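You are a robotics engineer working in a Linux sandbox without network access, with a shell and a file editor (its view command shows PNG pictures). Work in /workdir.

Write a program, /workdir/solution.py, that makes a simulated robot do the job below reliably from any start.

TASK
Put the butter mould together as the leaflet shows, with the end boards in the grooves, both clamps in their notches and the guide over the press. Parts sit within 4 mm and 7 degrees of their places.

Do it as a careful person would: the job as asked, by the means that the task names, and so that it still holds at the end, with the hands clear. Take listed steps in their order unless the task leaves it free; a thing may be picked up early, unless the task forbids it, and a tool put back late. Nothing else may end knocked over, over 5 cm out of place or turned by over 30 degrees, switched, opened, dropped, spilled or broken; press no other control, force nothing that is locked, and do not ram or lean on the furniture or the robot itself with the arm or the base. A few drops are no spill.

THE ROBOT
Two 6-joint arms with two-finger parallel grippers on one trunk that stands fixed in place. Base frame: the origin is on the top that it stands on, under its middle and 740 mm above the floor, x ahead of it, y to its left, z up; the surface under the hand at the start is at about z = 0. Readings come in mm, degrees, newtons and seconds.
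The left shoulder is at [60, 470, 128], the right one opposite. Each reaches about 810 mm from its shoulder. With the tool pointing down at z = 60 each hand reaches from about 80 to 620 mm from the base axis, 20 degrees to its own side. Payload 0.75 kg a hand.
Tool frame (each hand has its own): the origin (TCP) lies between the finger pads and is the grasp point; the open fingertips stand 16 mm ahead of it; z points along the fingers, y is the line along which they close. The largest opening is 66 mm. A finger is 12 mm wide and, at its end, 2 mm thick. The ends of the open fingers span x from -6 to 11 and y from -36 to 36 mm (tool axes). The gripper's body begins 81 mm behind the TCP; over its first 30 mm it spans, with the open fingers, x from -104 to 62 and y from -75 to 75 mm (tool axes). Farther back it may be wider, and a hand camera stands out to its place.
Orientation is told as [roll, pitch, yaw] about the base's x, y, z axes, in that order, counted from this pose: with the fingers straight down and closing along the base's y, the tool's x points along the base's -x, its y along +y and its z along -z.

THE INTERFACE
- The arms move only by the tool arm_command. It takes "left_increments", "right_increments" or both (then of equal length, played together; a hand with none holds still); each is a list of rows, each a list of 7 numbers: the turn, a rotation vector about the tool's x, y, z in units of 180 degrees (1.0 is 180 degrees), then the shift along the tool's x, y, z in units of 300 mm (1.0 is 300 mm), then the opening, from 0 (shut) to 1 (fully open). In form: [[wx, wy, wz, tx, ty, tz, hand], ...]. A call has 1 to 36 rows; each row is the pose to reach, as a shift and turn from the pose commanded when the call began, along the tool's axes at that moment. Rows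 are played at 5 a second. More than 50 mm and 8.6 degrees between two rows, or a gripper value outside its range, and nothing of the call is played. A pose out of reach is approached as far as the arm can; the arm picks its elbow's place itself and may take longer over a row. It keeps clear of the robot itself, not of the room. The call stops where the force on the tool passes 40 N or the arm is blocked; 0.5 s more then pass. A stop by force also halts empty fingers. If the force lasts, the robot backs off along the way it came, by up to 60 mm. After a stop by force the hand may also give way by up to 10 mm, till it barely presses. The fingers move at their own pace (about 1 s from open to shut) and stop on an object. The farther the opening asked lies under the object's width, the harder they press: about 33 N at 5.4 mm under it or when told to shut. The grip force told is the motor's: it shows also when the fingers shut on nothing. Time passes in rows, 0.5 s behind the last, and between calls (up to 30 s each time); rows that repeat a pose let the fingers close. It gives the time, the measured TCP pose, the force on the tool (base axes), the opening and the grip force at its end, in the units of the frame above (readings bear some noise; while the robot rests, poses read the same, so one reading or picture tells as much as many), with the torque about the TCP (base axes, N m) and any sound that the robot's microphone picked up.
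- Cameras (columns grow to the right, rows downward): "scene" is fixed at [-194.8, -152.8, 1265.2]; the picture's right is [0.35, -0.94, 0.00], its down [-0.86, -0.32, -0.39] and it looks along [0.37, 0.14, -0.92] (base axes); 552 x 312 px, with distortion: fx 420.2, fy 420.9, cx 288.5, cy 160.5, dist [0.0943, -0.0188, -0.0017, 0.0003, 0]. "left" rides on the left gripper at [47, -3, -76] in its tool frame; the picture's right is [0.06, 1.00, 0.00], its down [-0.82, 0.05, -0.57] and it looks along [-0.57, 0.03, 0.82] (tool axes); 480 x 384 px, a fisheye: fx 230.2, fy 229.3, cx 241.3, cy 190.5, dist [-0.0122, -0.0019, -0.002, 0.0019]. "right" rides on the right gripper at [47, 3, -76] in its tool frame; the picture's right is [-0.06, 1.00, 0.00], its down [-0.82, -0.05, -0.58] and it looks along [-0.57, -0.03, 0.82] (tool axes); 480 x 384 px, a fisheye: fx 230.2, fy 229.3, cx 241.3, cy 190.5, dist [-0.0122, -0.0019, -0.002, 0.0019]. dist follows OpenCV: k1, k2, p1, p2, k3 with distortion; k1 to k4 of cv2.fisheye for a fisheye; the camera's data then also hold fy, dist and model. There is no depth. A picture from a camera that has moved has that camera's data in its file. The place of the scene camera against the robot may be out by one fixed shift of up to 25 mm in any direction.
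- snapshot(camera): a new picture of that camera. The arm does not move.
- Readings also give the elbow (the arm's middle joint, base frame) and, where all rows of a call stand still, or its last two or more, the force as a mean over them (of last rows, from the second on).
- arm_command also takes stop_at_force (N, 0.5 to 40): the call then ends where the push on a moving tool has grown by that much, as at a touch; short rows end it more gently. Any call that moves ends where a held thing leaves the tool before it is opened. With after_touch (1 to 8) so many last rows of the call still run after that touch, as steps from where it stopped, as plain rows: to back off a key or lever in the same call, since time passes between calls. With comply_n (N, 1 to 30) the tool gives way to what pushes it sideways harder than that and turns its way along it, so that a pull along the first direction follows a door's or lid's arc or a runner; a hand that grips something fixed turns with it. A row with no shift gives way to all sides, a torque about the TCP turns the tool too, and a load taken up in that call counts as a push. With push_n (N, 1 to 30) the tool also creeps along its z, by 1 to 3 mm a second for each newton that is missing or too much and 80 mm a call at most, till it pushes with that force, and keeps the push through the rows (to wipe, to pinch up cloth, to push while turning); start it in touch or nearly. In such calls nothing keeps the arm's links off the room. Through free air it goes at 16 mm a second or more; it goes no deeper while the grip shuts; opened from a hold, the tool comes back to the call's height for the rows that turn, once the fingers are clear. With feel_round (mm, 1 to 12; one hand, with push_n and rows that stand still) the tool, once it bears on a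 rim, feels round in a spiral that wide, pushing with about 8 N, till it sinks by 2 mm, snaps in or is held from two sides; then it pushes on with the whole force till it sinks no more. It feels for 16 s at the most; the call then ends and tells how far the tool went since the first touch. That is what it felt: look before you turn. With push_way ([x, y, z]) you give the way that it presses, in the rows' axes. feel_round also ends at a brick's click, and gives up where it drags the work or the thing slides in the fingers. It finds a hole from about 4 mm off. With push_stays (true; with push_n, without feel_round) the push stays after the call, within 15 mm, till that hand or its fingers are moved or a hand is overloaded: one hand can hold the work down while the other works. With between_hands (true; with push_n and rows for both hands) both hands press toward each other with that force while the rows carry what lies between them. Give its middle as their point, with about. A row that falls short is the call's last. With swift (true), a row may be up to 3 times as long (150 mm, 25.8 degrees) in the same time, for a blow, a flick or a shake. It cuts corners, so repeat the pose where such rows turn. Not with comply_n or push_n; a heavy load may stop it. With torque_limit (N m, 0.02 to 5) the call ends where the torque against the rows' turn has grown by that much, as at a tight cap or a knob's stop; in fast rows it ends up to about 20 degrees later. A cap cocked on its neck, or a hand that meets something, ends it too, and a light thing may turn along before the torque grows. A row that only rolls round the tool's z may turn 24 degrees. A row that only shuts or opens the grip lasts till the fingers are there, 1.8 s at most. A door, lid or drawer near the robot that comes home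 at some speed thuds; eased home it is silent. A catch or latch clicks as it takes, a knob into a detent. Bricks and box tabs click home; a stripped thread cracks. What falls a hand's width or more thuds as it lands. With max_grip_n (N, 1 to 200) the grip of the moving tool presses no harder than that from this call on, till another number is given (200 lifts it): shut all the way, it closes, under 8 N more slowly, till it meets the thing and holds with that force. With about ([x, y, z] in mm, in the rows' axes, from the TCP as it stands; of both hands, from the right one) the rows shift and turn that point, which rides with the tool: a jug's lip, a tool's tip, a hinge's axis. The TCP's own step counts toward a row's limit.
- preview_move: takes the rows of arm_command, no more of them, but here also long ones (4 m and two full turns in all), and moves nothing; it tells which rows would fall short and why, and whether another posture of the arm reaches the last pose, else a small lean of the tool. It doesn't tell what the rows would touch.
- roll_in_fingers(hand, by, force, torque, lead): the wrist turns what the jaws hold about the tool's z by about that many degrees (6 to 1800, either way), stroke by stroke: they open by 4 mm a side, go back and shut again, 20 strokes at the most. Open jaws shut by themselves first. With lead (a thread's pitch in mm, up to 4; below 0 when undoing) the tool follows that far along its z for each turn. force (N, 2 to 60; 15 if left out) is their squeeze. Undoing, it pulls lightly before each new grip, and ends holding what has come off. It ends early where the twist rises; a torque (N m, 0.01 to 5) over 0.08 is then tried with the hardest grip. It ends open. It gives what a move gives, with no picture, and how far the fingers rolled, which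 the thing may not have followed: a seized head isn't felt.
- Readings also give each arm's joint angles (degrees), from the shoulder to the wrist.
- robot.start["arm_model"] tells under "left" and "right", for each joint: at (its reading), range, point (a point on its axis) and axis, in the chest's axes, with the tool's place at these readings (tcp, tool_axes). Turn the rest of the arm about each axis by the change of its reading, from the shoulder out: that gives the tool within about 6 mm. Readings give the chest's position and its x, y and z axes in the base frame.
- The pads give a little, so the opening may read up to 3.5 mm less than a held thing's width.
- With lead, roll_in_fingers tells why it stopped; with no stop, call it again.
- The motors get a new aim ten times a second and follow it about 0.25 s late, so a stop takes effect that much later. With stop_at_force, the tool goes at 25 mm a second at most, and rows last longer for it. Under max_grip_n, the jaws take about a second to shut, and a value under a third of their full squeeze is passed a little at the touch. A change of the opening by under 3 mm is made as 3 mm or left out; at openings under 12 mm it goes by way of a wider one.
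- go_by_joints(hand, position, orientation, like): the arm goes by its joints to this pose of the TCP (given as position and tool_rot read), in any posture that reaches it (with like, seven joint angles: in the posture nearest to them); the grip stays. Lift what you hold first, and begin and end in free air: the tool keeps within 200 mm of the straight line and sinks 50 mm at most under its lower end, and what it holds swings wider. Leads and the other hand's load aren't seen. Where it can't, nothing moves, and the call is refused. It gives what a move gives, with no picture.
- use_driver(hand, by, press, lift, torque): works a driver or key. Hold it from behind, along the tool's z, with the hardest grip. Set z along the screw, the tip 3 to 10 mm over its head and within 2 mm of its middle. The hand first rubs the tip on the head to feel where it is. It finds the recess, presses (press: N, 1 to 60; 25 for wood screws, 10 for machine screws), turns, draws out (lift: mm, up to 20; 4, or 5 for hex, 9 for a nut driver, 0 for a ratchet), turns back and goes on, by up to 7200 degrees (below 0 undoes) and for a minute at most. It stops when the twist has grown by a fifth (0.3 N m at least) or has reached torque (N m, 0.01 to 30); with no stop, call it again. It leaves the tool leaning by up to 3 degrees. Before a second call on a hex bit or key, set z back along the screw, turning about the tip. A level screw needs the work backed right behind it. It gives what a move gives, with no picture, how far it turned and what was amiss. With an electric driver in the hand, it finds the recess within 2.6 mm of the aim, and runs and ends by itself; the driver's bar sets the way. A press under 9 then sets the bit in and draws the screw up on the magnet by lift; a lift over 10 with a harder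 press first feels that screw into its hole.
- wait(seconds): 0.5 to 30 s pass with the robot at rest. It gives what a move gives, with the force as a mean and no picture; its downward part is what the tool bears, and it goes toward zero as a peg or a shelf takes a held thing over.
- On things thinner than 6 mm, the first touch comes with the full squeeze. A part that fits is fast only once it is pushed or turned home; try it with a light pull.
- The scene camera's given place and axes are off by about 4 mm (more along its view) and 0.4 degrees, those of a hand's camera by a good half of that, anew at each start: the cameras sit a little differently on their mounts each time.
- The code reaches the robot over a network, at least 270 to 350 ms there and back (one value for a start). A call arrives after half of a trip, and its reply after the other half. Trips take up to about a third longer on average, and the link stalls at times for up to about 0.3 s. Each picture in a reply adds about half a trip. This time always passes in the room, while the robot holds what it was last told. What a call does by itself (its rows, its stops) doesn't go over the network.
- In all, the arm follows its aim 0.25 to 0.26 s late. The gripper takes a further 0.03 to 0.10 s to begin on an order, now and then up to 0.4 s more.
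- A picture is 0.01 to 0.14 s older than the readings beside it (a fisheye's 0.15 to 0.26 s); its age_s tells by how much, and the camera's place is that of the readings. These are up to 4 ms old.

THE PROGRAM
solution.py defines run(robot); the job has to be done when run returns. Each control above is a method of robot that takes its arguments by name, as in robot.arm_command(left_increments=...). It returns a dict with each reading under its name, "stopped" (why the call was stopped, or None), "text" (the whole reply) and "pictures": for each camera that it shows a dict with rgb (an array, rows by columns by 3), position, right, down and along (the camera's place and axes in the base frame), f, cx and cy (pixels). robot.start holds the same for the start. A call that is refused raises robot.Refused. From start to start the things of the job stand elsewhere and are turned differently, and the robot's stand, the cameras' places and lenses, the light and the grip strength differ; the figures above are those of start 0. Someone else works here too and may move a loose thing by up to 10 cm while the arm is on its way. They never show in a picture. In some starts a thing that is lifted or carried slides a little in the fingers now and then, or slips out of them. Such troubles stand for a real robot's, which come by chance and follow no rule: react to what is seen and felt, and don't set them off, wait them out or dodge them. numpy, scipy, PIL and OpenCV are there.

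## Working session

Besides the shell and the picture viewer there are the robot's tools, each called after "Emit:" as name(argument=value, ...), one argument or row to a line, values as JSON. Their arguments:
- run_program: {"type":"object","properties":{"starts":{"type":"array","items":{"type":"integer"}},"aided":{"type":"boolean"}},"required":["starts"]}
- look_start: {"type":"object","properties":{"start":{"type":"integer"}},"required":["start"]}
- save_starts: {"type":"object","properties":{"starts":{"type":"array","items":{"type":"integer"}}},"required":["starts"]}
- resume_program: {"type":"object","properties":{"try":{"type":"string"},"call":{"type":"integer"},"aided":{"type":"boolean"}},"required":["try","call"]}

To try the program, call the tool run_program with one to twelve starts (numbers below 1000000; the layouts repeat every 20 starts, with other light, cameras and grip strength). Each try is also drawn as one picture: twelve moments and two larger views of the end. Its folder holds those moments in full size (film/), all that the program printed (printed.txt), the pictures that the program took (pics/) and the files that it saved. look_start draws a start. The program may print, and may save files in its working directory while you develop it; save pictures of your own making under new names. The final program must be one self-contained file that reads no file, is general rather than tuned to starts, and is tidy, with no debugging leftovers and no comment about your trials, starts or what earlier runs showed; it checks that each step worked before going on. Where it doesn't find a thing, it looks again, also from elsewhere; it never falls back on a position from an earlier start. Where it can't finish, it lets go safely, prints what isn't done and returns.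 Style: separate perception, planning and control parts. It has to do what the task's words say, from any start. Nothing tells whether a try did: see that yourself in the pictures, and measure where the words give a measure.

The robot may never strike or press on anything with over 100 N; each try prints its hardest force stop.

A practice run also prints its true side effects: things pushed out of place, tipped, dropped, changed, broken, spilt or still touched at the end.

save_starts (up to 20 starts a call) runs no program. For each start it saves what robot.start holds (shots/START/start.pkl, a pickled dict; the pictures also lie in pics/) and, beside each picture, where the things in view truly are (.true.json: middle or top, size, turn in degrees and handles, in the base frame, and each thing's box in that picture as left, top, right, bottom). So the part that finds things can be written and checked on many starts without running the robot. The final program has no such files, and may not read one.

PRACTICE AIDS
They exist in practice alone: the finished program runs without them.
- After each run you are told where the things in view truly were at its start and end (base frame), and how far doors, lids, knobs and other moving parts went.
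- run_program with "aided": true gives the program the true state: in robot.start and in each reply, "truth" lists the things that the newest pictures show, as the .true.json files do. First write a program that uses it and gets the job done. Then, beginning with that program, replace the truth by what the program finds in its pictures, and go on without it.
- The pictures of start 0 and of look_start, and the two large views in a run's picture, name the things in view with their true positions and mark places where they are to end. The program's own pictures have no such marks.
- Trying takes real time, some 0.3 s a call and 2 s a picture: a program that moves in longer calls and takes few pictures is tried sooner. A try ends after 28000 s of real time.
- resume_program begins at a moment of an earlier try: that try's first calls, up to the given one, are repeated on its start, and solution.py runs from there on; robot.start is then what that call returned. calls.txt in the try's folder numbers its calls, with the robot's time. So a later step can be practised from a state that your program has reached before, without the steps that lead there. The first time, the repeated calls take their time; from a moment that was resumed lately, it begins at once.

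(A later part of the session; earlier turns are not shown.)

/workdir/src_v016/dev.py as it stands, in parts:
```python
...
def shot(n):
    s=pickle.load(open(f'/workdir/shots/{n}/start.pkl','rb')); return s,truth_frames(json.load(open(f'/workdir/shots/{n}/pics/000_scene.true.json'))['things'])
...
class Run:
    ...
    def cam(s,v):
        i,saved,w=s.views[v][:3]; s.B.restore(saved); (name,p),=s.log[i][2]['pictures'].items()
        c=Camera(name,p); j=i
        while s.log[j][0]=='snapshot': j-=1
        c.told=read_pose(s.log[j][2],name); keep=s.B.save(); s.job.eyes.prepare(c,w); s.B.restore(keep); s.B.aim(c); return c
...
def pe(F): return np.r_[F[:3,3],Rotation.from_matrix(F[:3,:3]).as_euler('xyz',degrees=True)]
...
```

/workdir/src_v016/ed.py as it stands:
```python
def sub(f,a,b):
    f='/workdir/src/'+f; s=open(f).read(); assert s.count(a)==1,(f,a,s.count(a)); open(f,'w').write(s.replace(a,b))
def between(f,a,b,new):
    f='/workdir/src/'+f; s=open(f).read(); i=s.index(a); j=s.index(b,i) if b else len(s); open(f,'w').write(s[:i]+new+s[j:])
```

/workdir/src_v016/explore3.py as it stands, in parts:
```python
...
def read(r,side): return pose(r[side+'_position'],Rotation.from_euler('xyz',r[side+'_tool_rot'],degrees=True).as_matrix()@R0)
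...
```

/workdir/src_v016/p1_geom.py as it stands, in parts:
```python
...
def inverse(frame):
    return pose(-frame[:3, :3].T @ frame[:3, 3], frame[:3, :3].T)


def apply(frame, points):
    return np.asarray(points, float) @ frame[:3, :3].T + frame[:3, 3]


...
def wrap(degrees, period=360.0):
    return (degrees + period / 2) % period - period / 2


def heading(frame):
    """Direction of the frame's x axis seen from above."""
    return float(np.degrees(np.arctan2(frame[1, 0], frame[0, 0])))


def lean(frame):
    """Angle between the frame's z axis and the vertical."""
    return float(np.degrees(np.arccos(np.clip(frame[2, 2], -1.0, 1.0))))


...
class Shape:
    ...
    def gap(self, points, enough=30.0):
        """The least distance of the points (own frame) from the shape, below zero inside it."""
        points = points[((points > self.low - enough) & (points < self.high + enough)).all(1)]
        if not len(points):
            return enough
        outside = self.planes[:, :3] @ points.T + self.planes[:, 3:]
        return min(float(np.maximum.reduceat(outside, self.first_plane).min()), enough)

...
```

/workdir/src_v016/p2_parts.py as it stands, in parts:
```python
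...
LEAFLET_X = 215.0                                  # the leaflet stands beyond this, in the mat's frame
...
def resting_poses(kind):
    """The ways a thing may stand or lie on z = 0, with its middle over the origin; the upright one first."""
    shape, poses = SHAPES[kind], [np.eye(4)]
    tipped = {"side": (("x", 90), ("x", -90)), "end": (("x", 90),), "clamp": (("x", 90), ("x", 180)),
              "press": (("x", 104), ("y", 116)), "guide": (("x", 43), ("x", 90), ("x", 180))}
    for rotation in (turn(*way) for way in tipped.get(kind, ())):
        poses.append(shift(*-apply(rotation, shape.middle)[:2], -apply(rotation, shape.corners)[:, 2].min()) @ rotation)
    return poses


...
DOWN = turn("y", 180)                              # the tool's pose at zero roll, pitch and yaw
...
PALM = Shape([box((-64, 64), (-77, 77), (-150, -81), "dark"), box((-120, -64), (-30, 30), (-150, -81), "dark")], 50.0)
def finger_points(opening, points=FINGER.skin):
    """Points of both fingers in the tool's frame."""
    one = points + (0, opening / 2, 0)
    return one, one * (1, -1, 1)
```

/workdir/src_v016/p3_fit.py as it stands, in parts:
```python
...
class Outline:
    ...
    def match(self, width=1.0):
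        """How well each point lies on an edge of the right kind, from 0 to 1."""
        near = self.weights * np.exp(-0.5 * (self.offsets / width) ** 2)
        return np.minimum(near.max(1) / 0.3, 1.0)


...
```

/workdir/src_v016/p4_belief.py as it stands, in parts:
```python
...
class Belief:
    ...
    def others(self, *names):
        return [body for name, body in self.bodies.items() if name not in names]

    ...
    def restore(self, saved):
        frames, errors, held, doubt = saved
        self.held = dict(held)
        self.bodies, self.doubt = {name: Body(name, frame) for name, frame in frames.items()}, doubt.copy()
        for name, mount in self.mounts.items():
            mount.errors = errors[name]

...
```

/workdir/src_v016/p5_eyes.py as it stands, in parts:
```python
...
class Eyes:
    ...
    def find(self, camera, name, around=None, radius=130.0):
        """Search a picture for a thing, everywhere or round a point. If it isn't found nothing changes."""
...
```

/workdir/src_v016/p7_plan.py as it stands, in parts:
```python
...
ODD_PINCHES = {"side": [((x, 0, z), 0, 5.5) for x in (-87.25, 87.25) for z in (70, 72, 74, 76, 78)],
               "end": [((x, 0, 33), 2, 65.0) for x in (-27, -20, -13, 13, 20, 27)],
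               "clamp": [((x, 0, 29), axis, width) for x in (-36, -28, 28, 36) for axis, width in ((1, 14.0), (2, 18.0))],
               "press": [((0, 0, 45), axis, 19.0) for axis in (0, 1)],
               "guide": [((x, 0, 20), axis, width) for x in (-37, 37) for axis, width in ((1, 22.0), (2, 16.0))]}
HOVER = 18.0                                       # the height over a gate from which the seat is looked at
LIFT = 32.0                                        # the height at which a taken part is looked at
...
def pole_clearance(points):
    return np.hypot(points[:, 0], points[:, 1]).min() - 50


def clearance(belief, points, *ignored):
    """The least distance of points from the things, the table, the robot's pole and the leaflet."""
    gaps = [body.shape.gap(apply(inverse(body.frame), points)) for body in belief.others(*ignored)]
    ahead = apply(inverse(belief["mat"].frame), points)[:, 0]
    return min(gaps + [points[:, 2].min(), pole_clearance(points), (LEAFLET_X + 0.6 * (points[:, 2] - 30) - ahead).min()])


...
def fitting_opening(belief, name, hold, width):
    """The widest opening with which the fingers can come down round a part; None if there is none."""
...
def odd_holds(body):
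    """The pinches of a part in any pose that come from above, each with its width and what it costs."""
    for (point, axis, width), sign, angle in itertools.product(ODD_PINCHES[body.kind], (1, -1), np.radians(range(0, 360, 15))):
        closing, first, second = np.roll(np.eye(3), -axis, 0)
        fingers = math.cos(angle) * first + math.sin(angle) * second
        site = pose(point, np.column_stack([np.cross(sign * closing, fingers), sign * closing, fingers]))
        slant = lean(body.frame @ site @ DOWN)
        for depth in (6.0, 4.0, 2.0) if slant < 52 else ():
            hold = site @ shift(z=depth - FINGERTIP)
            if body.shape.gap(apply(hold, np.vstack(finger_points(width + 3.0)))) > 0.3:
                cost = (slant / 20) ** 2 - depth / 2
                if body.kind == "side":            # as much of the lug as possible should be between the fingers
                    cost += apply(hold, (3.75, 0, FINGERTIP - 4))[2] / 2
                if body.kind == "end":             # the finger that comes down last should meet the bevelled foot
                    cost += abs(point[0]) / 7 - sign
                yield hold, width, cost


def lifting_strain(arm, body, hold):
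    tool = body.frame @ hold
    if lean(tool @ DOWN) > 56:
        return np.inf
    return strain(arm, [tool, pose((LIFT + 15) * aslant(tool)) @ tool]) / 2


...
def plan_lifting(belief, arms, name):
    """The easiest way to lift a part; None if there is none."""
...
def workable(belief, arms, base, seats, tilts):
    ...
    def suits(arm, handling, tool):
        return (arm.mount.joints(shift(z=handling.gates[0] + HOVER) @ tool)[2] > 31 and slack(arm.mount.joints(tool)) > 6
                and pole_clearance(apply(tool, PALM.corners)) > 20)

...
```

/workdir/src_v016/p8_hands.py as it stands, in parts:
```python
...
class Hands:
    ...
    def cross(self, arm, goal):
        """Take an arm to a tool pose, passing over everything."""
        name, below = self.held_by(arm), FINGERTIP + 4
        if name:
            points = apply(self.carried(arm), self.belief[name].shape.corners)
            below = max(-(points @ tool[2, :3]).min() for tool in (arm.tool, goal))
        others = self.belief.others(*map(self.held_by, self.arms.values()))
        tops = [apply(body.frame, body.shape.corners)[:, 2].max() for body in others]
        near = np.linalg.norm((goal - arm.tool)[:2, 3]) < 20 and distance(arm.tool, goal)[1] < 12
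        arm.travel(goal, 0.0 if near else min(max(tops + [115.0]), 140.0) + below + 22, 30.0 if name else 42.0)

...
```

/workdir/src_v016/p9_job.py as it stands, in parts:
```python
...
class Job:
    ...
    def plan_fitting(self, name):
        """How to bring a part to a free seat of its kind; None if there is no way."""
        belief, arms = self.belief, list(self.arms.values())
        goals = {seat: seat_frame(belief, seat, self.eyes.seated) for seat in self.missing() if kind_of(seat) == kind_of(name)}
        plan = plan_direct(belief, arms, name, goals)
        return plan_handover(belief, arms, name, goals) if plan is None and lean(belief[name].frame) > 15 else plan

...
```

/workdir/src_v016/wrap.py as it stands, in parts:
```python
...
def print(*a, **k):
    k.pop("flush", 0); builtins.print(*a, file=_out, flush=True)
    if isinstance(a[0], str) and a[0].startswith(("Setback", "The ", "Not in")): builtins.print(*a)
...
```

```bash
cd /workdir; grep -n "DROP\|^==\|Setback" runs/017_start41/trace.txt | sed -n 14,34p | cut -c1-120; awk '/== DROP/{f=1} f' runs/017_start41/trace.txt | head -95 | cut -c1-215
```

```text
110:== take ['end 1']
164:== fit_part ['end']
167:== take ['end 2']
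175:== DROP end 2 at row 24
176:Setback: the right arm was stopped: DROP end 2
181:== find end 2 scene #146 True 3s q0.95 [ -41.  -213.5   44.3] lean 0 [ 4.9 -4.8 -6.5] 0.2/90
191:== fit_part ['end']
195:== find end 2 right #154 True 2s q0.87 [ -45.7 -200.8   44.6] lean 1 [-0.6  7.5 -6.3] 0.8/90
198:== take ['end 2']
299:== put_right ['end +x']
300:Setback: the part in the seat end +x didn't sit right
307:== fit_part ['end']
311:== take ['end 2']
486:== put_right ['side +y']
487:== straighten ['side 2']
495:Setback: the part in the seat side +y didn't sit right
511:== put_right ['end +x']
512:Setback: the part in the seat end +x didn't sit right
519:== fit_part ['end']
523:== take ['end 2']
748:Setback: the end 2 doesn't go in
== DROP end 2 at row 24
Setback: the right arm was stopped: DROP end 2
    #141 opening 0 -> 0.0 f25.5 at[263.2 -99.7 198.9]
    #143 opening 11 -> 10.9 f0.0 at[263.2 -99.5 198.9]
    #144 r n7 at[263.6 -98.7 241.3] miss[ 0.4  0.8 -5.6][-0.4  0.3  0. ] F[-3.3 -8.8 -4.7] w10.9
    #145 r n20 at[ 316.9 -448.5  241.8] miss[-3.1  1.5  3.8][ 1.2 -0.4 -0.2] F[6.5 1.  2.5] w65.9
== find end 2 scene #146 True 3s q0.95 [ -41.  -213.5   44.3] lean 0 [ 4.9 -4.8 -6.5] 0.2/90
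    #147 r n20 at[242.3 -11.  171.9] miss[-0.8  3.6 -8.4][-1.3 -0.8  0.5] F[-1.4 -4.7 -0.1] w65.9
  #148 v39 t380 r 1.2s d[-0.  -0.1 -0.4]   |base <0.89> [-0.7 -0.5 -0.3] 0.1/0
side 1: examined q0.84 margin 10
side 2: examined q0.98 margin 2
end 1: examined q0.91 margin 6
    #149 r n20 at[ 316.6 -449.8  239.5] miss[-3.4  0.2  1.5][ 1.1 -0.8 -0.5] F[7.  0.4 1.6] w65.9
    #150 l n18 at[218.8  85.9 176.1] miss[-3.7  0.3 -3.4][ 0.8 -0.6 -0.3] F[-3.3  8.6 -1.8] w65.9
  #151 v40 t393 l 1.4s d[-0.  -0.2 -0.2]   |base <0.84> [-0.3 -1.2 -0.2] 0.1/0
side 2: examined q0.88 margin 5
== fit_part ['end']
    #152 l n18 at[320.9 451.8 239.4] miss[0.9 1.8 1.4][-1.  -0.7  0.1] F[ 7.5 -1.8  2.6] w65.9
    #153 r n17 at[ 282.2 -212.   124.2] miss[-1.6  2.  -1.6][-0.6 -0.1  0.6] F[ 1.2 -0.1  4. ] w65.9
  #154 v41 t406 r 0.8s d[-0.5 -0.8 -0.1]   |end 2 <0.56> [ 4.  -7.5 -6.4] 0.2/90
== find end 2 right #154 True 2s q0.87 [ -45.7 -200.8   44.6] lean 1 [-0.6  7.5 -6.3] 0.8/90
    #155 r n3 at[ 282.5 -199.2  124.2] miss[ 0.2 -0.3 -1.8][-0.4  0.   0.1] F[-3.9 -4.3 -1.7] w65.9
  #156 v42 t411 r 0.7s d[0.2 0.4 0.1]   |end 2 <0.81> [-1.7  7.9 -5.2] 0.8/90
== take ['end 2']
    #157 r n3 at[ 281.2 -196.6  106.2] miss[0.4 2.  1.1][ 0.1 -0.1  0.1] F[0.7 0.2 3.6] w49.9
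  #158 v43 t414 r 0.9s d[ 0.2 -0.2 -0. ]   |end 2 <0.60> [-0.7  4.7 -4.7] 0.8/90
    #159 r n1 at[ 282.  -202.3   99.7] miss[ 0.3 -0.5 -1.8][ 0.1  0.3 -0.2] F[3.2 2.6 3. ] w49.9
    #160 r n6 at[ 281.5 -201.5   66.5] miss[0.3 0.4 1.3][ 0.3  0.1 -0.3] F[0.5 0.8 3.1] w49.9
    #161 opening 0 -> 9.0 f32.8 at[ 280.4 -200.4   64.7]
    #162 r n6 at[ 279.6 -199.8   95.7] miss[-0.8  0.6 -1.1][ 0.2 -0.2  0.3] F[ 0.3  0.6 -5.3] w9.0
  #163 v44 t425 r 0.5s d[ 0.4 -0.1  0.5]   |end 2 <0.90> [0.2 4.2 6.7] 2.4/90 hold [-0.9 -0.1 40.9] [  0.5 -14.7   0.1]
    #165 r n41 at[234.3  47.2 168.8] miss[ 3.9 -0.2  2.2][-0.4 -0.6 -0.3] F[ 3.5 10.4  1.8] w9.0
  #166 v45 t436 r 1.6s d[ 0.8  0.1 -0.5]   |base <0.85> [-0.4 -0.6 -0.2] 0.1/0 |end 2 <0.77> [5.1 1.1 6.9] 2.7/93 hold [-1.6 -0.1 40.1] [  0.4 -12.5   0.1]
    #167 r n5 at[230.9  46.1 152.9] miss[ 1.7 -0.9  2.2][-0.  -0.  -0.6] F[2.3 8.1 2.6] w9.0
  #168 v46 t440 r 1.6s d[ 0.1 -0.  -0.1]   |base <0.83> [-0.4 -0.6 -0.3] 0.1/0 |end 2 <0.74> [5.5 0.7 6.3] 0.1/90 hold [-1.5 -0.1 40. ] [  0.4 -12.6   0.1]
    #169 r n2 at[228.7  47.1 150.3] miss[-0.5 -0.   2.1][-0.1 -0.   0.1] F[1.6 5.7 1.3] w9.0
  #170 v47 t444 r 0.8s d[-0.  0. -0.]   |base <0.82> [-0.4 -0.6 -0.3] 0.1/0 |end 2 <0.73> [5.1 0.6 6.7] 0.2/90 hold [-1.5 -0.1 40.1] [  0.3 -12.7   0.2]
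    #171 r n1 at[228.8  47.  148. ] miss[-0.5 -0.1 -0.2][-0.1  0.   0.2] F[1.7 9.1 2.5] w9.0
  #172 v48 t447 r 1.3s d[-0.3 -0.1  0.2]   |base <0.82> [-0.4 -0.6 -0.3] 0.1/0 |end 2 <0.72> [5.  0.5 6.6] 0.2/90 hold [-1.6 -0.1 40. ] [  0.3 -12.5   0.2]
   -- line_up (65.0,)  None off [-0.7 -0.  73.6] ends [-0.7 -0.1 73.5] [-0.7  0.  73.6]
    #173 r n3T at[230.1  46.6 141.1] miss[ 0.9 -0.5 -3. ][ 0.1  0.  -0.1] F[ 3.1 10.3  1.7] w9.0
    #174 r n3T at[228.6  47.5 139.3] miss[-0.6  0.4  2.1][ 0.2  0.  -0.1] F[1.7 6.3 2.3] w9.0
    #175 r n3T at[228.8  47.8 138. ] miss[-0.4  0.7  2.7][ 0.3 -0.  -0. ] F[2.3 5.3 2.7] w9.0
    #176 r n3T at[228.6  47.2 135.8] miss[-0.6  0.1  1.9][0.1 0.  0. ] F[2.3 7.6 1.9] w9.0
    #177 r n2T at[228.6  47.7 134.9] miss[-0.6  0.6  2.8][ 0.3 -0.  -0.1] F[1.7 7.6 2.6] w9.0
   -- sink (60.0,)  True off [-0.4  0.9 60.3] ends [-0.4  1.  60.2] [-0.4  0.9 60.4]
  #178 v49 t458 r 1.3s d[ 0.2 -0.3 -0. ]   |base <0.79> [-0.5 -0.7 -0.3] 0.1/0 |end 2 <0.68> [5.5 1.  7.4] 0.3/90 hold [-1.7 -0.  40. ] [  0.3 -12.4   0.2]
   -- pass_gate (65.0,) [0. 0.] True off [-0.1  0.5 60.3] ends [-0.1  0.7 60.1] [-0.1  0.4 60.4]
    #179 r n4 at[229.7  48.  116.1] miss[ 0.5  0.8 -4.8][-0.4  0.   0. ] F[0.2 0.6 2.9] w9.0
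  #180 v50 t462 r 1.4s d[ 0.1  0.3 -0. ]   |base <0.81> [-0.6 -0.7 -0.3] 0.1/0 |end 2 <0.65> [5.5 0.7 6.7] 0.5/90 hold [-1.7 -0.  39.9] [  0.3 -12.2   0.2]
    #181 r n4 at[229.6  47.6  97.3] miss[ 0.6  0.4 -4.8][-0.2  0.2 -0.1] F[-0.1  3.3  2.8] w9.0
  #182 v51 t466 r 2.4s d[-0.1  0.  -0.3]   |base <0.79> [-0.6 -0.7 -0.3] 0.1/0 |end 2 <0.68> [5.1 1.1 6.7] 0.4/90 hold [-1.8 -0.  39.8] [  0.3 -12.1   0.2]
    #183 r n2 at[230.4  47.   91.4] miss[ 1.3 -0.2  1. ][-0.2  0.3  0. ] F[-0.6  2.4  3.4] w9.0
  #184 v52 t470 r 2.1s d[0.  0.1 0.1]   |base <0.77> [-0.6 -0.7 -0.3] 0.1/0 |end 2 <0.71> [5.2 0.6 7.2] 0.4/90 hold [-1.8 -0.  39.8] [  0.3 -12.1   0.2]
    #185 r n3T at[230.1  46.9  88.6] miss[ 0.9 -0.3  1.1][-0.2  0.1 -0.1] F[1.3 5.4 6.6] w9.0
    #186 r n3T at[230.2  47.4  88.4] miss[1.  0.2 3.8][ 0.4 -0.3  0. ] F[ 2.4  8.8 11.1] w9.0
   -- sink (12.0,)  False off [ 1.3  0.1 14. ] ends [ 1.3  0.1 13.7] [ 1.3  0.2 14.2]
   -- descend (11.0,)  False off [ 1.3  0.1 14. ] ends [ 1.3  0.1 13.7] [ 1.3  0.2 14.2]
    #187 r n16 at[228.7  46.9 148.7] miss[-1.6 -0.4 -3. ][-0.3 -0.1  0.2] F[-0.3 -6.5 -4.8] w9.0
  #188 v53 t481 r 1.6s d[-0.   0.1  0.3]   |base <0.82> [-0.6 -0.7 -0.3] 0.2/0 |end 2 <0.72> [5.  0.5 6.4] 0.5/90 hold [-1.5 -0.1 40.1] [  0.4 -12.9   0.2]
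   -- line_up (65.0,)  None off [-1.   0.5 74.2] ends [-1.   0.9 74.4] [-1.   0.1 74. ]
    #189 r n3T at[228.5  46.2 146.1] miss[-1.1 -0.4  1.1][ 0.2 -0.  -0. ] F[ 4.2 14.   1.1] w9.0
    #190 r n3T at[229.2  46.8 144.4] miss[-0.4  0.2  2.3][ 0.3 -0.1  0.2] F[0.4 1.1 3.4] w9.0
    #191 r n3T at[229.1  46.1 142.3] miss[-0.4 -0.5  1.9][ 0.2 -0.  -0.1] F[-0.3 -2.3  1.6] w9.0
    #192 r n3T at[229.   46.1 139.8] miss[-0.5 -0.5  1.5][ 0.2  0.  -0.1] F[0.1 1.  2.9] w9.0
    #193 r n3T at[229.2  46.5 137.5] miss[-0.3 -0.1  1.7][ 0.2  0.  -0.2] F[0.5 1.8 3.1] w9.0
    #194 r n3T at[229.3  46.8 136.8] miss[-0.2  0.2  3.3][ 0.3 -0.1 -0.1] F[1.  1.8 3.6] w9.0
    #195 r n3T at[229.5  46.3 134. ] miss[ 0.  -0.3  1.2][ 0.1 -0.  -0.1] F[1.  4.4 2.7] w9.0
   -- sink (60.0,)  True off [-0.  -0.2 59.2] ends [-0.  -0.2 59.2] [-0.  -0.3 59.2]
  #196 v54 t496 r 1.4s d[-0.2 -0.4 -0.2]   |base <0.78> [-0.5 -0.7 -0.2] 0.2/0 |end 2 <0.70> [5.  0.5 7.3] 0.2/90 hold [-1.7 -0.1 40. ] [  0.4 -12.5   0.3]
   -- pass_gate (65.0,) [0. 0.] True off [-0.2 -0.6 59.2] ends [-0.2 -0.3 58.9] [-0.2 -0.8 59.4]
    #197 r n4 at[231.1  46.7 122.5] miss[1.6 0.  2.6][ 0.2  0.2 -0.4] F[-1.6 -2.   1.5] w9.0
  #198 v55 t500 r 1.6s d[-0.   0.2  0.1]   |base <0.78> [-0.7 -0.7 -0.2] 0.2/0 |end 2 <0.65> [4.8 0.4 7.1] 0.2/90 hold [-1.8 -0.  39.9] [  0.3 -12.3   0.3]
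    #199 r n4 at[229.3  46.2 107.9] miss[ 0.1 -0.5 -0.6][0.2 0.  0. ] F[ 0.6 -0.9  0.5] w9.0
  #200 v56 t504 r 2.2s d[-0.   0.1 -0.1]   |base <0.80> [-0.8 -0.7 -0.2] 0.2/0 |end 2 <0.61> [5.1 0.8 6.4] 0.2/90 hold [-1.8 -0.  39.9] [  0.3 -12.3   0.3]
    #201 r n4 at[228.5  46.6  93.6] miss[-0.5 -0.  -0.2][-0.  -0.1 -0.1] F[-2.2 -8.9  0.1] w9.0
  #202 v57 t509 r 2.0s d[-0.1  0.1 -0.1]   |base <0.78> [-0.8 -0.7 -0.2] 0.2/0 |end 2 <0.69> [5.4 1.3 7.3] 0.2/90 hold [-1.9  0.  39.7] [  0.3 -12.    0.3]
    #203 r n3T at[229.3  46.4  90.6] miss[ 0.3 -0.4  1.1][ 0.1 -0.3 -0. ] F[-0.8 -2.5  1.1] w9.0
    #204 r n3T at[229.6  46.   88.4] miss[ 0.6 -0.9  1.9][-0.1 -0.2 -0.2] F[-0.7 -2.   3.9] w9.0
    #205 r n3T at[229.7  46.2  88.4] miss[ 0.8 -0.7  4. ][-0.1 -0.2 -0.2] F[-2.7 -5.8  4.3] w9.0
    #206 r n4T at[230.   47.1  88.2] miss[1.1 0.2 5.7][ 0.2 -0.3 -0.3] F[-0.4  1.6  9.3] w9.0
   -- sink (12.0,)  False off [ 1.3  0.1 13.7] ends [ 1.3  0.3 13.4] [ 1.3 -0.2 13.9]
   -- descend (11.0,)  False off [ 1.3  0.1 13.7] ends [ 1.3  0.3 13.4] [ 1.3 -0.2 13.9]
    #207 r n16 at[230.8  47.  155.1] miss[ 0.8 -0.   3.4][ 0.1 -0.1  0.2] F[-2.1 -8.6 -2.6] w9.0
    #208 r n2 at[229.6  47.7 149.8] miss[ 0.5 -0.3 -0.7][-0.2  0.1  0. ] F[ -2.6 -11.5  -2.8] w9.0
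  #209 v58 t526 r 1.5s d[0.2 0.1 0.1]   |base <0.85> [-1.  -0.6 -0.2] 0.3/0 |end 2 <0.68> [5.6 1.3 6.7] 0.4/89 hold [-1.9 -0.  39.7] [  0.3 -12.    0.3]
    #210 r n1 at[228.   48.6 146.6] miss[-0.9  0.7 -1.4][-0.2 -0.1 -0.1] F[ 4.  14.   0.6] w9.0
    #211 r n1 at[228.8  47.9 143.6] miss[-0.1  0.  -1.5][-0.2  0.1 -0.2] F[ 4.4 17.6  1.8] w9.0
  #212 v59 t530 r 1.5s d[-0.1  0.1  0.2]   |base <0.82> [-0.9 -0.6 -0.3] 0.3/0 |end 2 <0.72> [5.7 0.5 6.9] 0.2/89 hold [-2.  -0.  39.5] [  0.3 -11.7   0.2]
   -- line_up (65.0,)  None off [-0.3 -0.4 69.7] ends [-0.3 -0.7 69.5] [-0.3 -0.1 69.8]
    #213 r n3T at[228.8  47.7 140.1] miss[-0.2 -0.7  0.2][ 0.1 -0.1  0.2] F[ 1.6  9.8 -0.7] w9.0
    #214 r n3T at[228.7  47.9 136.6] miss[-0.2 -0.5  0.5][ 0.1 -0.  -0.2] F[-1.1 -0.9  1.3] w9.0
    #215 r n3T at[229.2  47.5 132.8] miss[ 0.3 -0.9  0.2][ 0.1  0.1 -0. ] F[0.7 2.6 3.1] w9.0
   -- sink (60.0,)  True off [ 0.  -0.9 58.6] ends [ 0.  -0.9 58.6] [ 0.  -0.9 58.6]
  #216 v60 t538 r 0.8s d[ 0.1 -0.2 -0.7]   |base <0.87> [-1.7 -0.8  0.1] 0.2/0 |end 2 <0.67> [5.2 0.8 7. ] 0.5/89 hold [-1.9 -0.  39.5] [  0.3 -11.8   0.2]
```

```bash
cd /workdir; export OMP_NUM_THREADS=1; cat > /tmp/t.py <<'EOF'
exec(open('src/dev.py').read())
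for n in range(20):
    th=json.load(open(f'/workdir/shots/{n}/pics/000_scene.true.json'))['things']; _,T=shot(n)
    for t in th:
        if 'leaflet' in t['name']:
            if n==0: print(t)
            print(n,apply(inverse(T['mat']),t['centre']).round(),round(wrap(t['yaw']+90-heading(T['mat']),180)),end=' | ')
print()
from collections import Counter
for path,name in (('017_start60','guide'),('017_start4','press'),('017_start68','end 1')):
    R=Run(path); B=R.B; B.restore(R.views[-1][1]); A=list(R.job.arms.values()); body=B[name]; print(path,pe(body.frame),apply(inverse(B['mat'].frame),body.middle))
    for arm in A:
        c=Counter(); best=[]
        for hold,w,cost in odd_holds(body):
            tool=body.frame@hold
            if lifting_strain(arm,body,hold)==np.inf: c['strain']+=1; continue
            op=min(w+11,66); f=apply(tool,np.vstack(finger_points(op))); p=apply(tool,PALM.skin)
            def parts(points,*ig):
                ahead=apply(inverse(B['mat'].frame),points)[:,0]
                return [min(b.shape.gap(apply(inverse(b.frame),points)) for b in B.others(*ig)),points[:,2].min(),pole_clearance(points),(LEAFLET_X+0.6*(points[:,2]-30)-ahead).min()]
            v=np.array(parts(f,name)+[x-8 for x in parts(p)]); best.append((v.min(),v.round(),w,round(lean(tool@DOWN)),fitting_opening(B,name,hold,w))); c['ok']+=1
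        print(arm.side,c); [print('   ',b) for b in sorted(best,key=lambda b:-b[0])[:3]]
EOF
python3 /tmp/t.py
```

```text
{'name': 'butter mould leaflet', 'centre': [650.0, -80.0, 133.0], 'size': [420.0, 193.0, 265.0], 'yaw': -94.0, 'tilt': 0, 'foot_top_z': [0.0, 265.0], 'box': [291, 0, 444, 123]}
0 [330. -89. 132.] -4 | 1 [ 309. -124.  132.] -5 | 2 [351. -66. 132.] 11 | 3 [307.  38. 132.] -4 | 4 [292. -46. 132.] 2 | 5 [342. -14. 132.] -15 | 6 [312.  96. 132.] 7 | 7 [295.   4. 132.] -1 | 8 [311.  55. 132.] -5 | 9 [317.  70. 132.] 1 | 10 [309.  90. 132.] -3 | 11 [314.  -6. 132.] -10 | 12 [312.   6. 132.] 7 | 13 [291. -73. 132.] 4 | 14 [280. -79. 132.] -1 | 15 [294.  33. 132.] 4 | 16 [331. -34. 132.] -8 | 17 [309.  74. 132.] 8 | 18 [ 312. -107.  132.] 5 | 19 [313.  41. 132.] 3 | 
017_start60 [506.82  96.52  27.95 179.46   0.25  91.09] [185.96  84.36  14.02]
left Counter({'strain': 37, 'ok': 37})
    (np.float64(-11.034244589943853), array([  9.,   6., 427.,  -3.,  22.,  94., 376., -11.]), 22.0, 1, None)
    (np.float64(-11.034244589943853), array([  9.,   6., 427.,  -3.,  22.,  94., 376., -11.]), 22.0, 1, None)
    (np.float64(-12.256368382903986), array([  8.,   4., 427.,  -4.,  22.,  92., 376., -12.]), 22.0, 1, None)
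right Counter({'strain': 68, 'ok': 6})
    (np.float64(-56.940436862382455), array([  8.,   6., 417., -11.,  -5., -17., 372., -57.]), 22.0, 45, None)
    (np.float64(-56.940436862382455), array([  7.,   1., 417., -12.,  11.,  22., 372., -57.]), 22.0, 45, None)
    (np.float64(-57.79017012882116), array([  8.,   4., 417., -12.,  -5., -19., 372., -58.]), 22.0, 45, None)
017_start4 [ 433.92  105.43   63.33  179.31   57.11 -174.02] [145.19  85.12  35.62]
left Counter({'strain': 12})
right Counter({'strain': 12})
017_start68 [ 57.01 -70.63   4.88  89.53   0.49  36.51] [-251.14  -87.03    5.49]
left Counter({'ok': 153, 'strain': 99})
    (np.float64(-12.217761667191269), array([ 28.,  -5.,  16., 398., -12.,  15., -12., 332.]), 65.0, 45, None)
    (np.float64(-12.382873824366563), array([ 25.,  -3.,  19., 390., -11.,  67., -12., 349.]), 65.0, 15, None)
    (np.float64(-12.385529339262334), array([ 25.,  -1.,  19., 391., -11.,  69., -12., 350.]), 65.0, 15, None)
right Counter({'ok': 234, 'strain': 18})
    (np.float64(-10.074826130392324), array([ 30.,   3.,  22., 449.,  22.,  21., -10., 484.]), 65.0, 30, None)
    (np.float64(-10.074826130392324), array([ 30.,  -1.,  22., 452.,  22.,  48., -10., 484.]), 65.0, 30, None)
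    (np.float64(-10.345576457116536), array([ 30.,   1.,  22., 447.,  22.,  19., -10., 482.]), 65.0, 30, None)
```

```bash
cd /workdir; export OMP_NUM_THREADS=1; python3 - <<'EOF'
exec(open('src/ed.py').read())
sub('p2_parts.py','''"end": (("x", 90),), ''','''"end": (("x", 90), ("y", 90)), ''')
sub('p7_plan.py','''               "end": [((x, 0, 33), 2, 65.0) for x in (-27, -20, -13, 13, 20, 27)],
''','''               "end": [((x, 0, 33), 2, 65.0) for x in (-27, -20, -13, 13, 20, 27)]
               + [((x, 0, z), 1, 10.0) for x in (-27, 27) for z in (14, 24)],
''')
sub('p7_plan.py','''               "press": [((0, 0, 45), axis, 19.0) for axis in (0, 1)],
''','''               "press": [((0, 0, 45), axis, 19.0) for axis in (0, 1)]
               + [((x, y, 6), 2, 12.0) for x in (-44, 0, 44) for y in (-24, 0, 24) if x or y],
''')
sub('p7_plan.py','''                if body.kind == "end":             # the finger''','''                if width > 60:                     # the finger''')
sub('p7_plan.py','''    return np.hypot(points[:, 0], points[:, 1]).min() - 50
''','''    return (np.hypot(points[:, 0], points[:, 1]) - np.where(points[:, 2] < 85, 50, 32)).min()
''')
sub('p7_plan.py','''    ahead = apply(inverse(belief["mat"].frame), points)[:, 0]
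    return min(gaps + [points[:, 2].min(), pole_clearance(points), (LEAFLET_X + 0.6 * (points[:, 2] - 30) - ahead).min()])
''','''    return min(gaps + [points[:, 2].min(), pole_clearance(points), leaflet_clearance(belief, points)])
''')
sub('p7_plan.py','''def clearance(belief, points, *ignored):''','''def leaflet_clearance(belief, points):
    """The leaflet leans back behind the mat, and behind every part that lies there."""
    mat = inverse(belief["mat"].frame)
    foot = max(LEAFLET_X - 18.0, *(apply(mat, body.middle)[0] + 45.0 for body in belief.others()))
    return (foot + 0.6 * points[:, 2] - apply(mat, points)[:, 0]).min()


def clearance(belief, points, *ignored):''')
sub('p7_plan.py',"pole_clearance(apply(tool, PALM.corners)) > 20)","pole_clearance(apply(tool, PALM.corners)) > 38)")
sub('p8_hands.py',"min(max(tops + [115.0]), 140.0)","min(max(tops + [115.0]), 215.0)")
EOF
cat > src/t_plan3.py <<'EOF'
exec(open('src/dev.py').read())
for arg in sys.argv[1:]:
    path,name=arg.split(':'); R=Run(path); B=R.B; B.restore(R.views[-1][1]); R.E.seated=dict(R.views[-1][3][2]); A=list(R.job.arms.values()); t0=time.time()
    p=R.job.plan_fitting(name); how='fit'
    if not p: p=plan_lifting(B,A,name); how='lift'
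    g=p.lifting if p else None
    print(path,name,'lean %.0f'%lean(B[name].frame),apply(inverse(B['mat'].frame),B[name].middle).round(), how if p else 'NONE', (g.arm.side,g.width,g.opening,'slant %.0f'%lean(B[name].frame@g.hold@DOWN),apply(g.hold,(0,0,16)).round(),p.offer is not None) if p else '','%.1fs'%(time.time()-t0),flush=True)
EOF
python3 src/t_plan3.py 017_start60:guide 017_start4:press "017_start68:end 1"
cat > /tmp/t.py <<'EOF'
exec(open('src/dev.py').read())
R=Run('017_start41'); B,E=R.B,R.E
for v in (41,42,43):
    c=R.cam(v); print(E.find(c,'end 2',B['end 2'].middle,45.0),E.match['end 2'],pe(B['end 2'].frame))
E.seated=dict(R.views[v][3][2]); p=R.job.plan_fitting('end 2'); print(p and (p.lifting.arm.side,p.lifting.width,p.lifting.opening,pe(p.lifting.hold),pe(p.putting.hold),p.offer is not None))
EOF
python3 /tmp/t.py
```

```text
017_start60 guide lean 179 [186.  84.  14.] lift ('left', 22.0, 33.0, 'slant 1', array([37.,  0., 26.]), False) 1.8s
017_start4 press lean 123 [145.  85.  36.] fit ('left', 12.0, 52.0, 'slant 43', array([ 5., 21.,  6.]), True) 0.6s
017_start68 end 1 lean 90 [-251.  -87.    5.] fit ('right', 65.0, 66.0, 'slant 1', array([13., -4., 33.]), True) 0.6s
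True 0.866919873041329 [ 279.72 -196.47   11.2     0.81    0.18  108.98]
True 0.9947300046569176 [ 271.32 -172.51   50.13  178.64  -89.96  -69.61]
True 0.9959585851073753 [ 271.59 -172.81   50.12  151.28  -90.    -42.22]
('right', 10.0, 50.0, array([  2.4,   0. ,  51.3, 180. , -36. , 180. ]), array([  2.4,   0. ,  51.3, 180. , -36. , 180. ]), False)
```

```bash
cd /workdir; grep -B14 -A8 "Setback.*left the tool" runs/017_start69/trace.txt | cut -c1-200; echo; awk '/== DROP end/{f=1} f' runs/017_start43/trace.txt | grep -v "^    #" | head -30 | cut -c1-220
```

```text
== fit_part ['side']
    #72 r n20 at[ 319.  -448.9  239.6] miss[-1.   1.1  1.6][ 0.9 -1.2 -0.2] F[7.  1.1 2.3] w66.0
    #73 l n21 at[288.7 151.6 138.4] miss[ 1.6 -6.2 -3.8][ 0.4 -0.2  0. ] F[-0.2  0.6  3.2] w66.0
  #74 v16 t211 l 0.4s d[0.6 0.  1.9]   |side 2 <0.66> [3.6 0.5 0.5] 30.0/30
== find side 2 left #74 False 1s 
    #75 l n3 at[291.6 159.5 136.8] miss[-0.1  0.1  0.3][ 0.1  0.1 -0.5] F[-0.6  2.3  2.3] w66.0
  #76 v17 t214 l 0.4s d[ 0.1 -0.1  0.1]   |side 2 <0.73> [3.4 0.6 0.5] 29.8/30
== find side 2 left #76 False 0s 
== take ['side 2']
    #77 l n4 at[292.1 171.1 115.4] miss[-0.1 -1.3  0.7][-0.2 -0.   0.2] F[  6.4 -10.2  -0.2] w54.0
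  #78 v18 t218 l 0.5s d[ 0.2  0.2 -0.4]   |side 2 <0.69> [3.4 0.6 0.4] 29.8/30
    #79 l n9 at[292.8 198.7  68.3] miss[-0.1 -0.  -0.3][-0.3  0.2  0.2] F[ 3.9 -7.1 -0.7] w54.0
    #80 opening 0 -> 13.5 f19.9 at[293.7 199.7  68.2]
   TEXT time: 227.4 | left_position: [293.4, 216.3, 99.7] | left_tool_rot: [29.8, 1.5, 2.1] | left_wrist_force: [-0.3, -0.9, 0.4] | left_mean force: [0.18, -0.25, -5.39] | left_moment: [0.07, 0.09, 0.
Setback: the left arm was stopped: stopped in row 8 (left hand): the held thing left the tool; the commanded pose is now the measured one
    #82 opening 0 -> 0.0 f15.5 at[293.7 201.8 100.4]
    #84 opening 11 -> 11.1 f0.1 at[293.6 201.9 100.3]
    #85 l n7 at[292.7 202.7 145.9] miss[-0.9  0.8 -2.4][ 0.2  0.3 -0. ] F[ 0.9 -1.5 -5. ] w11.1
    #86 l n19 at[314.4 450.5 235.7] miss[-5.6  0.5 -2.3][-0.2 -0.2  0.2] F[ 7.4 -0.4  2.8] w66.0
== find side 2 scene #87 True 4s q0.90 [-57.5 240.7  48.2] lean 2 [ 2.   0.6 -0.5] 2.0/0
    #88 r n20 at[261.4 -23.2 175.2] miss[-1.6  0.2 -5.9][-0.9 -0.3  0.3] F[-5.  -9.5 -2.7] w66.0
  #89 v19 t250 r 0.9s d[ 0.   0.2 -0.1]   |base <0.94> [-0.3  0.9  0.6] 1.5/1
side 1: examined q0.92 margin 13

== DROP end 1 at row 11
Setback: the right arm was stopped: DROP end 1
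== find end 1 scene #106 True 3s q0.71 [-59.6 156.6  44.6] lean 13 [ 50.9 272.4 -24.2] 13.1/10
  #108 v24 t291 r 0.8s d[-0.3  0.6  0.4]   |base <0.90> [-1.1  1.4  0.1] 0.3/0
side 1: examined q0.89 margin 1
side 2: examined q0.92 margin 13
  #111 v25 t304 l 2.1s d[ 0.1 -0.7 -0.1] END1  |base <0.90> [-1.4  0.8  0. ] 0.3/0
side 1: examined q0.89 margin 1
== fit_part ['end']
  #113 v26 t311 l 0.5s d[-0.3  0.9  0. ] END1  |end 1 <0.45> [ 44.8 269.9 -28.9] 15.4/10
== find end 1 left #113 False 1s 
== find_again ['end 1']
== find end 1 left #113 False 1s 
== find end 1 scene #115 True 3s q0.72 [-59.7 157.6  43.9] lean 11 [ 50.8 273.5 -25. ] 10.5/10
  #117 v27 t326 l 1.0s d[ 0.3 -0.6  0.3]   |end 1 <0.67> [ 48.6 272.7 -24.3] 10.0/10
== find end 1 left #117 False 1s 
  #119 v28 t332 l 0.8s d[-0.5 -0.1 -0.3] END1  |end 1 <0.37> [ 48.6 272.6 -24.3] 10.0/10
== find end 1 left #119 False 1s 
== find_again ['end 1']
== find end 1 left #119 False 1s 
== find end 1 scene #121 True 4s q0.75 [-67.  156.5  44.7] lean 12 [ 43.5 272.6 -24.1] 12.2/10
  #123 v29 t349 l 0.9s d[-0.1 -0.6  0.4] END1  |end 1 <0.54> [ 43.5 272.6 -24.1] 12.2/10
== find end 1 left #123 False 1s 
  #125 v30 t354 l 0.5s d[-0.1  0.2  0.1]  
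== find end 1 left #125 False 2s 
  #128 v31 t363 r 0.5s d[ 0.3  0.7 -0.1]  
== find end 1 right #128 True 2s q0.87 [-104.9  -88.9   41.2] lean 86 [ -2.2  29.  -27. ] 85.9/10
  #130 v32 t370 r 1.0s d[ 0.5  0.  -0.1] END1  |end 1 <0.29> [ -2.2  29.1 -26.9] 85.8/10
== find end 1 right #130 True 3s q0.80 [-103.6 -111.7   70. ] lean 4 [-2.6  5.9  1.1] 4.5/10
  #132 v33 t378 r 0.5s d[-0.6  0.2 -0.2]   |end 1 <0.83> [-2.9  6.1  1.8] 2.5/10
```

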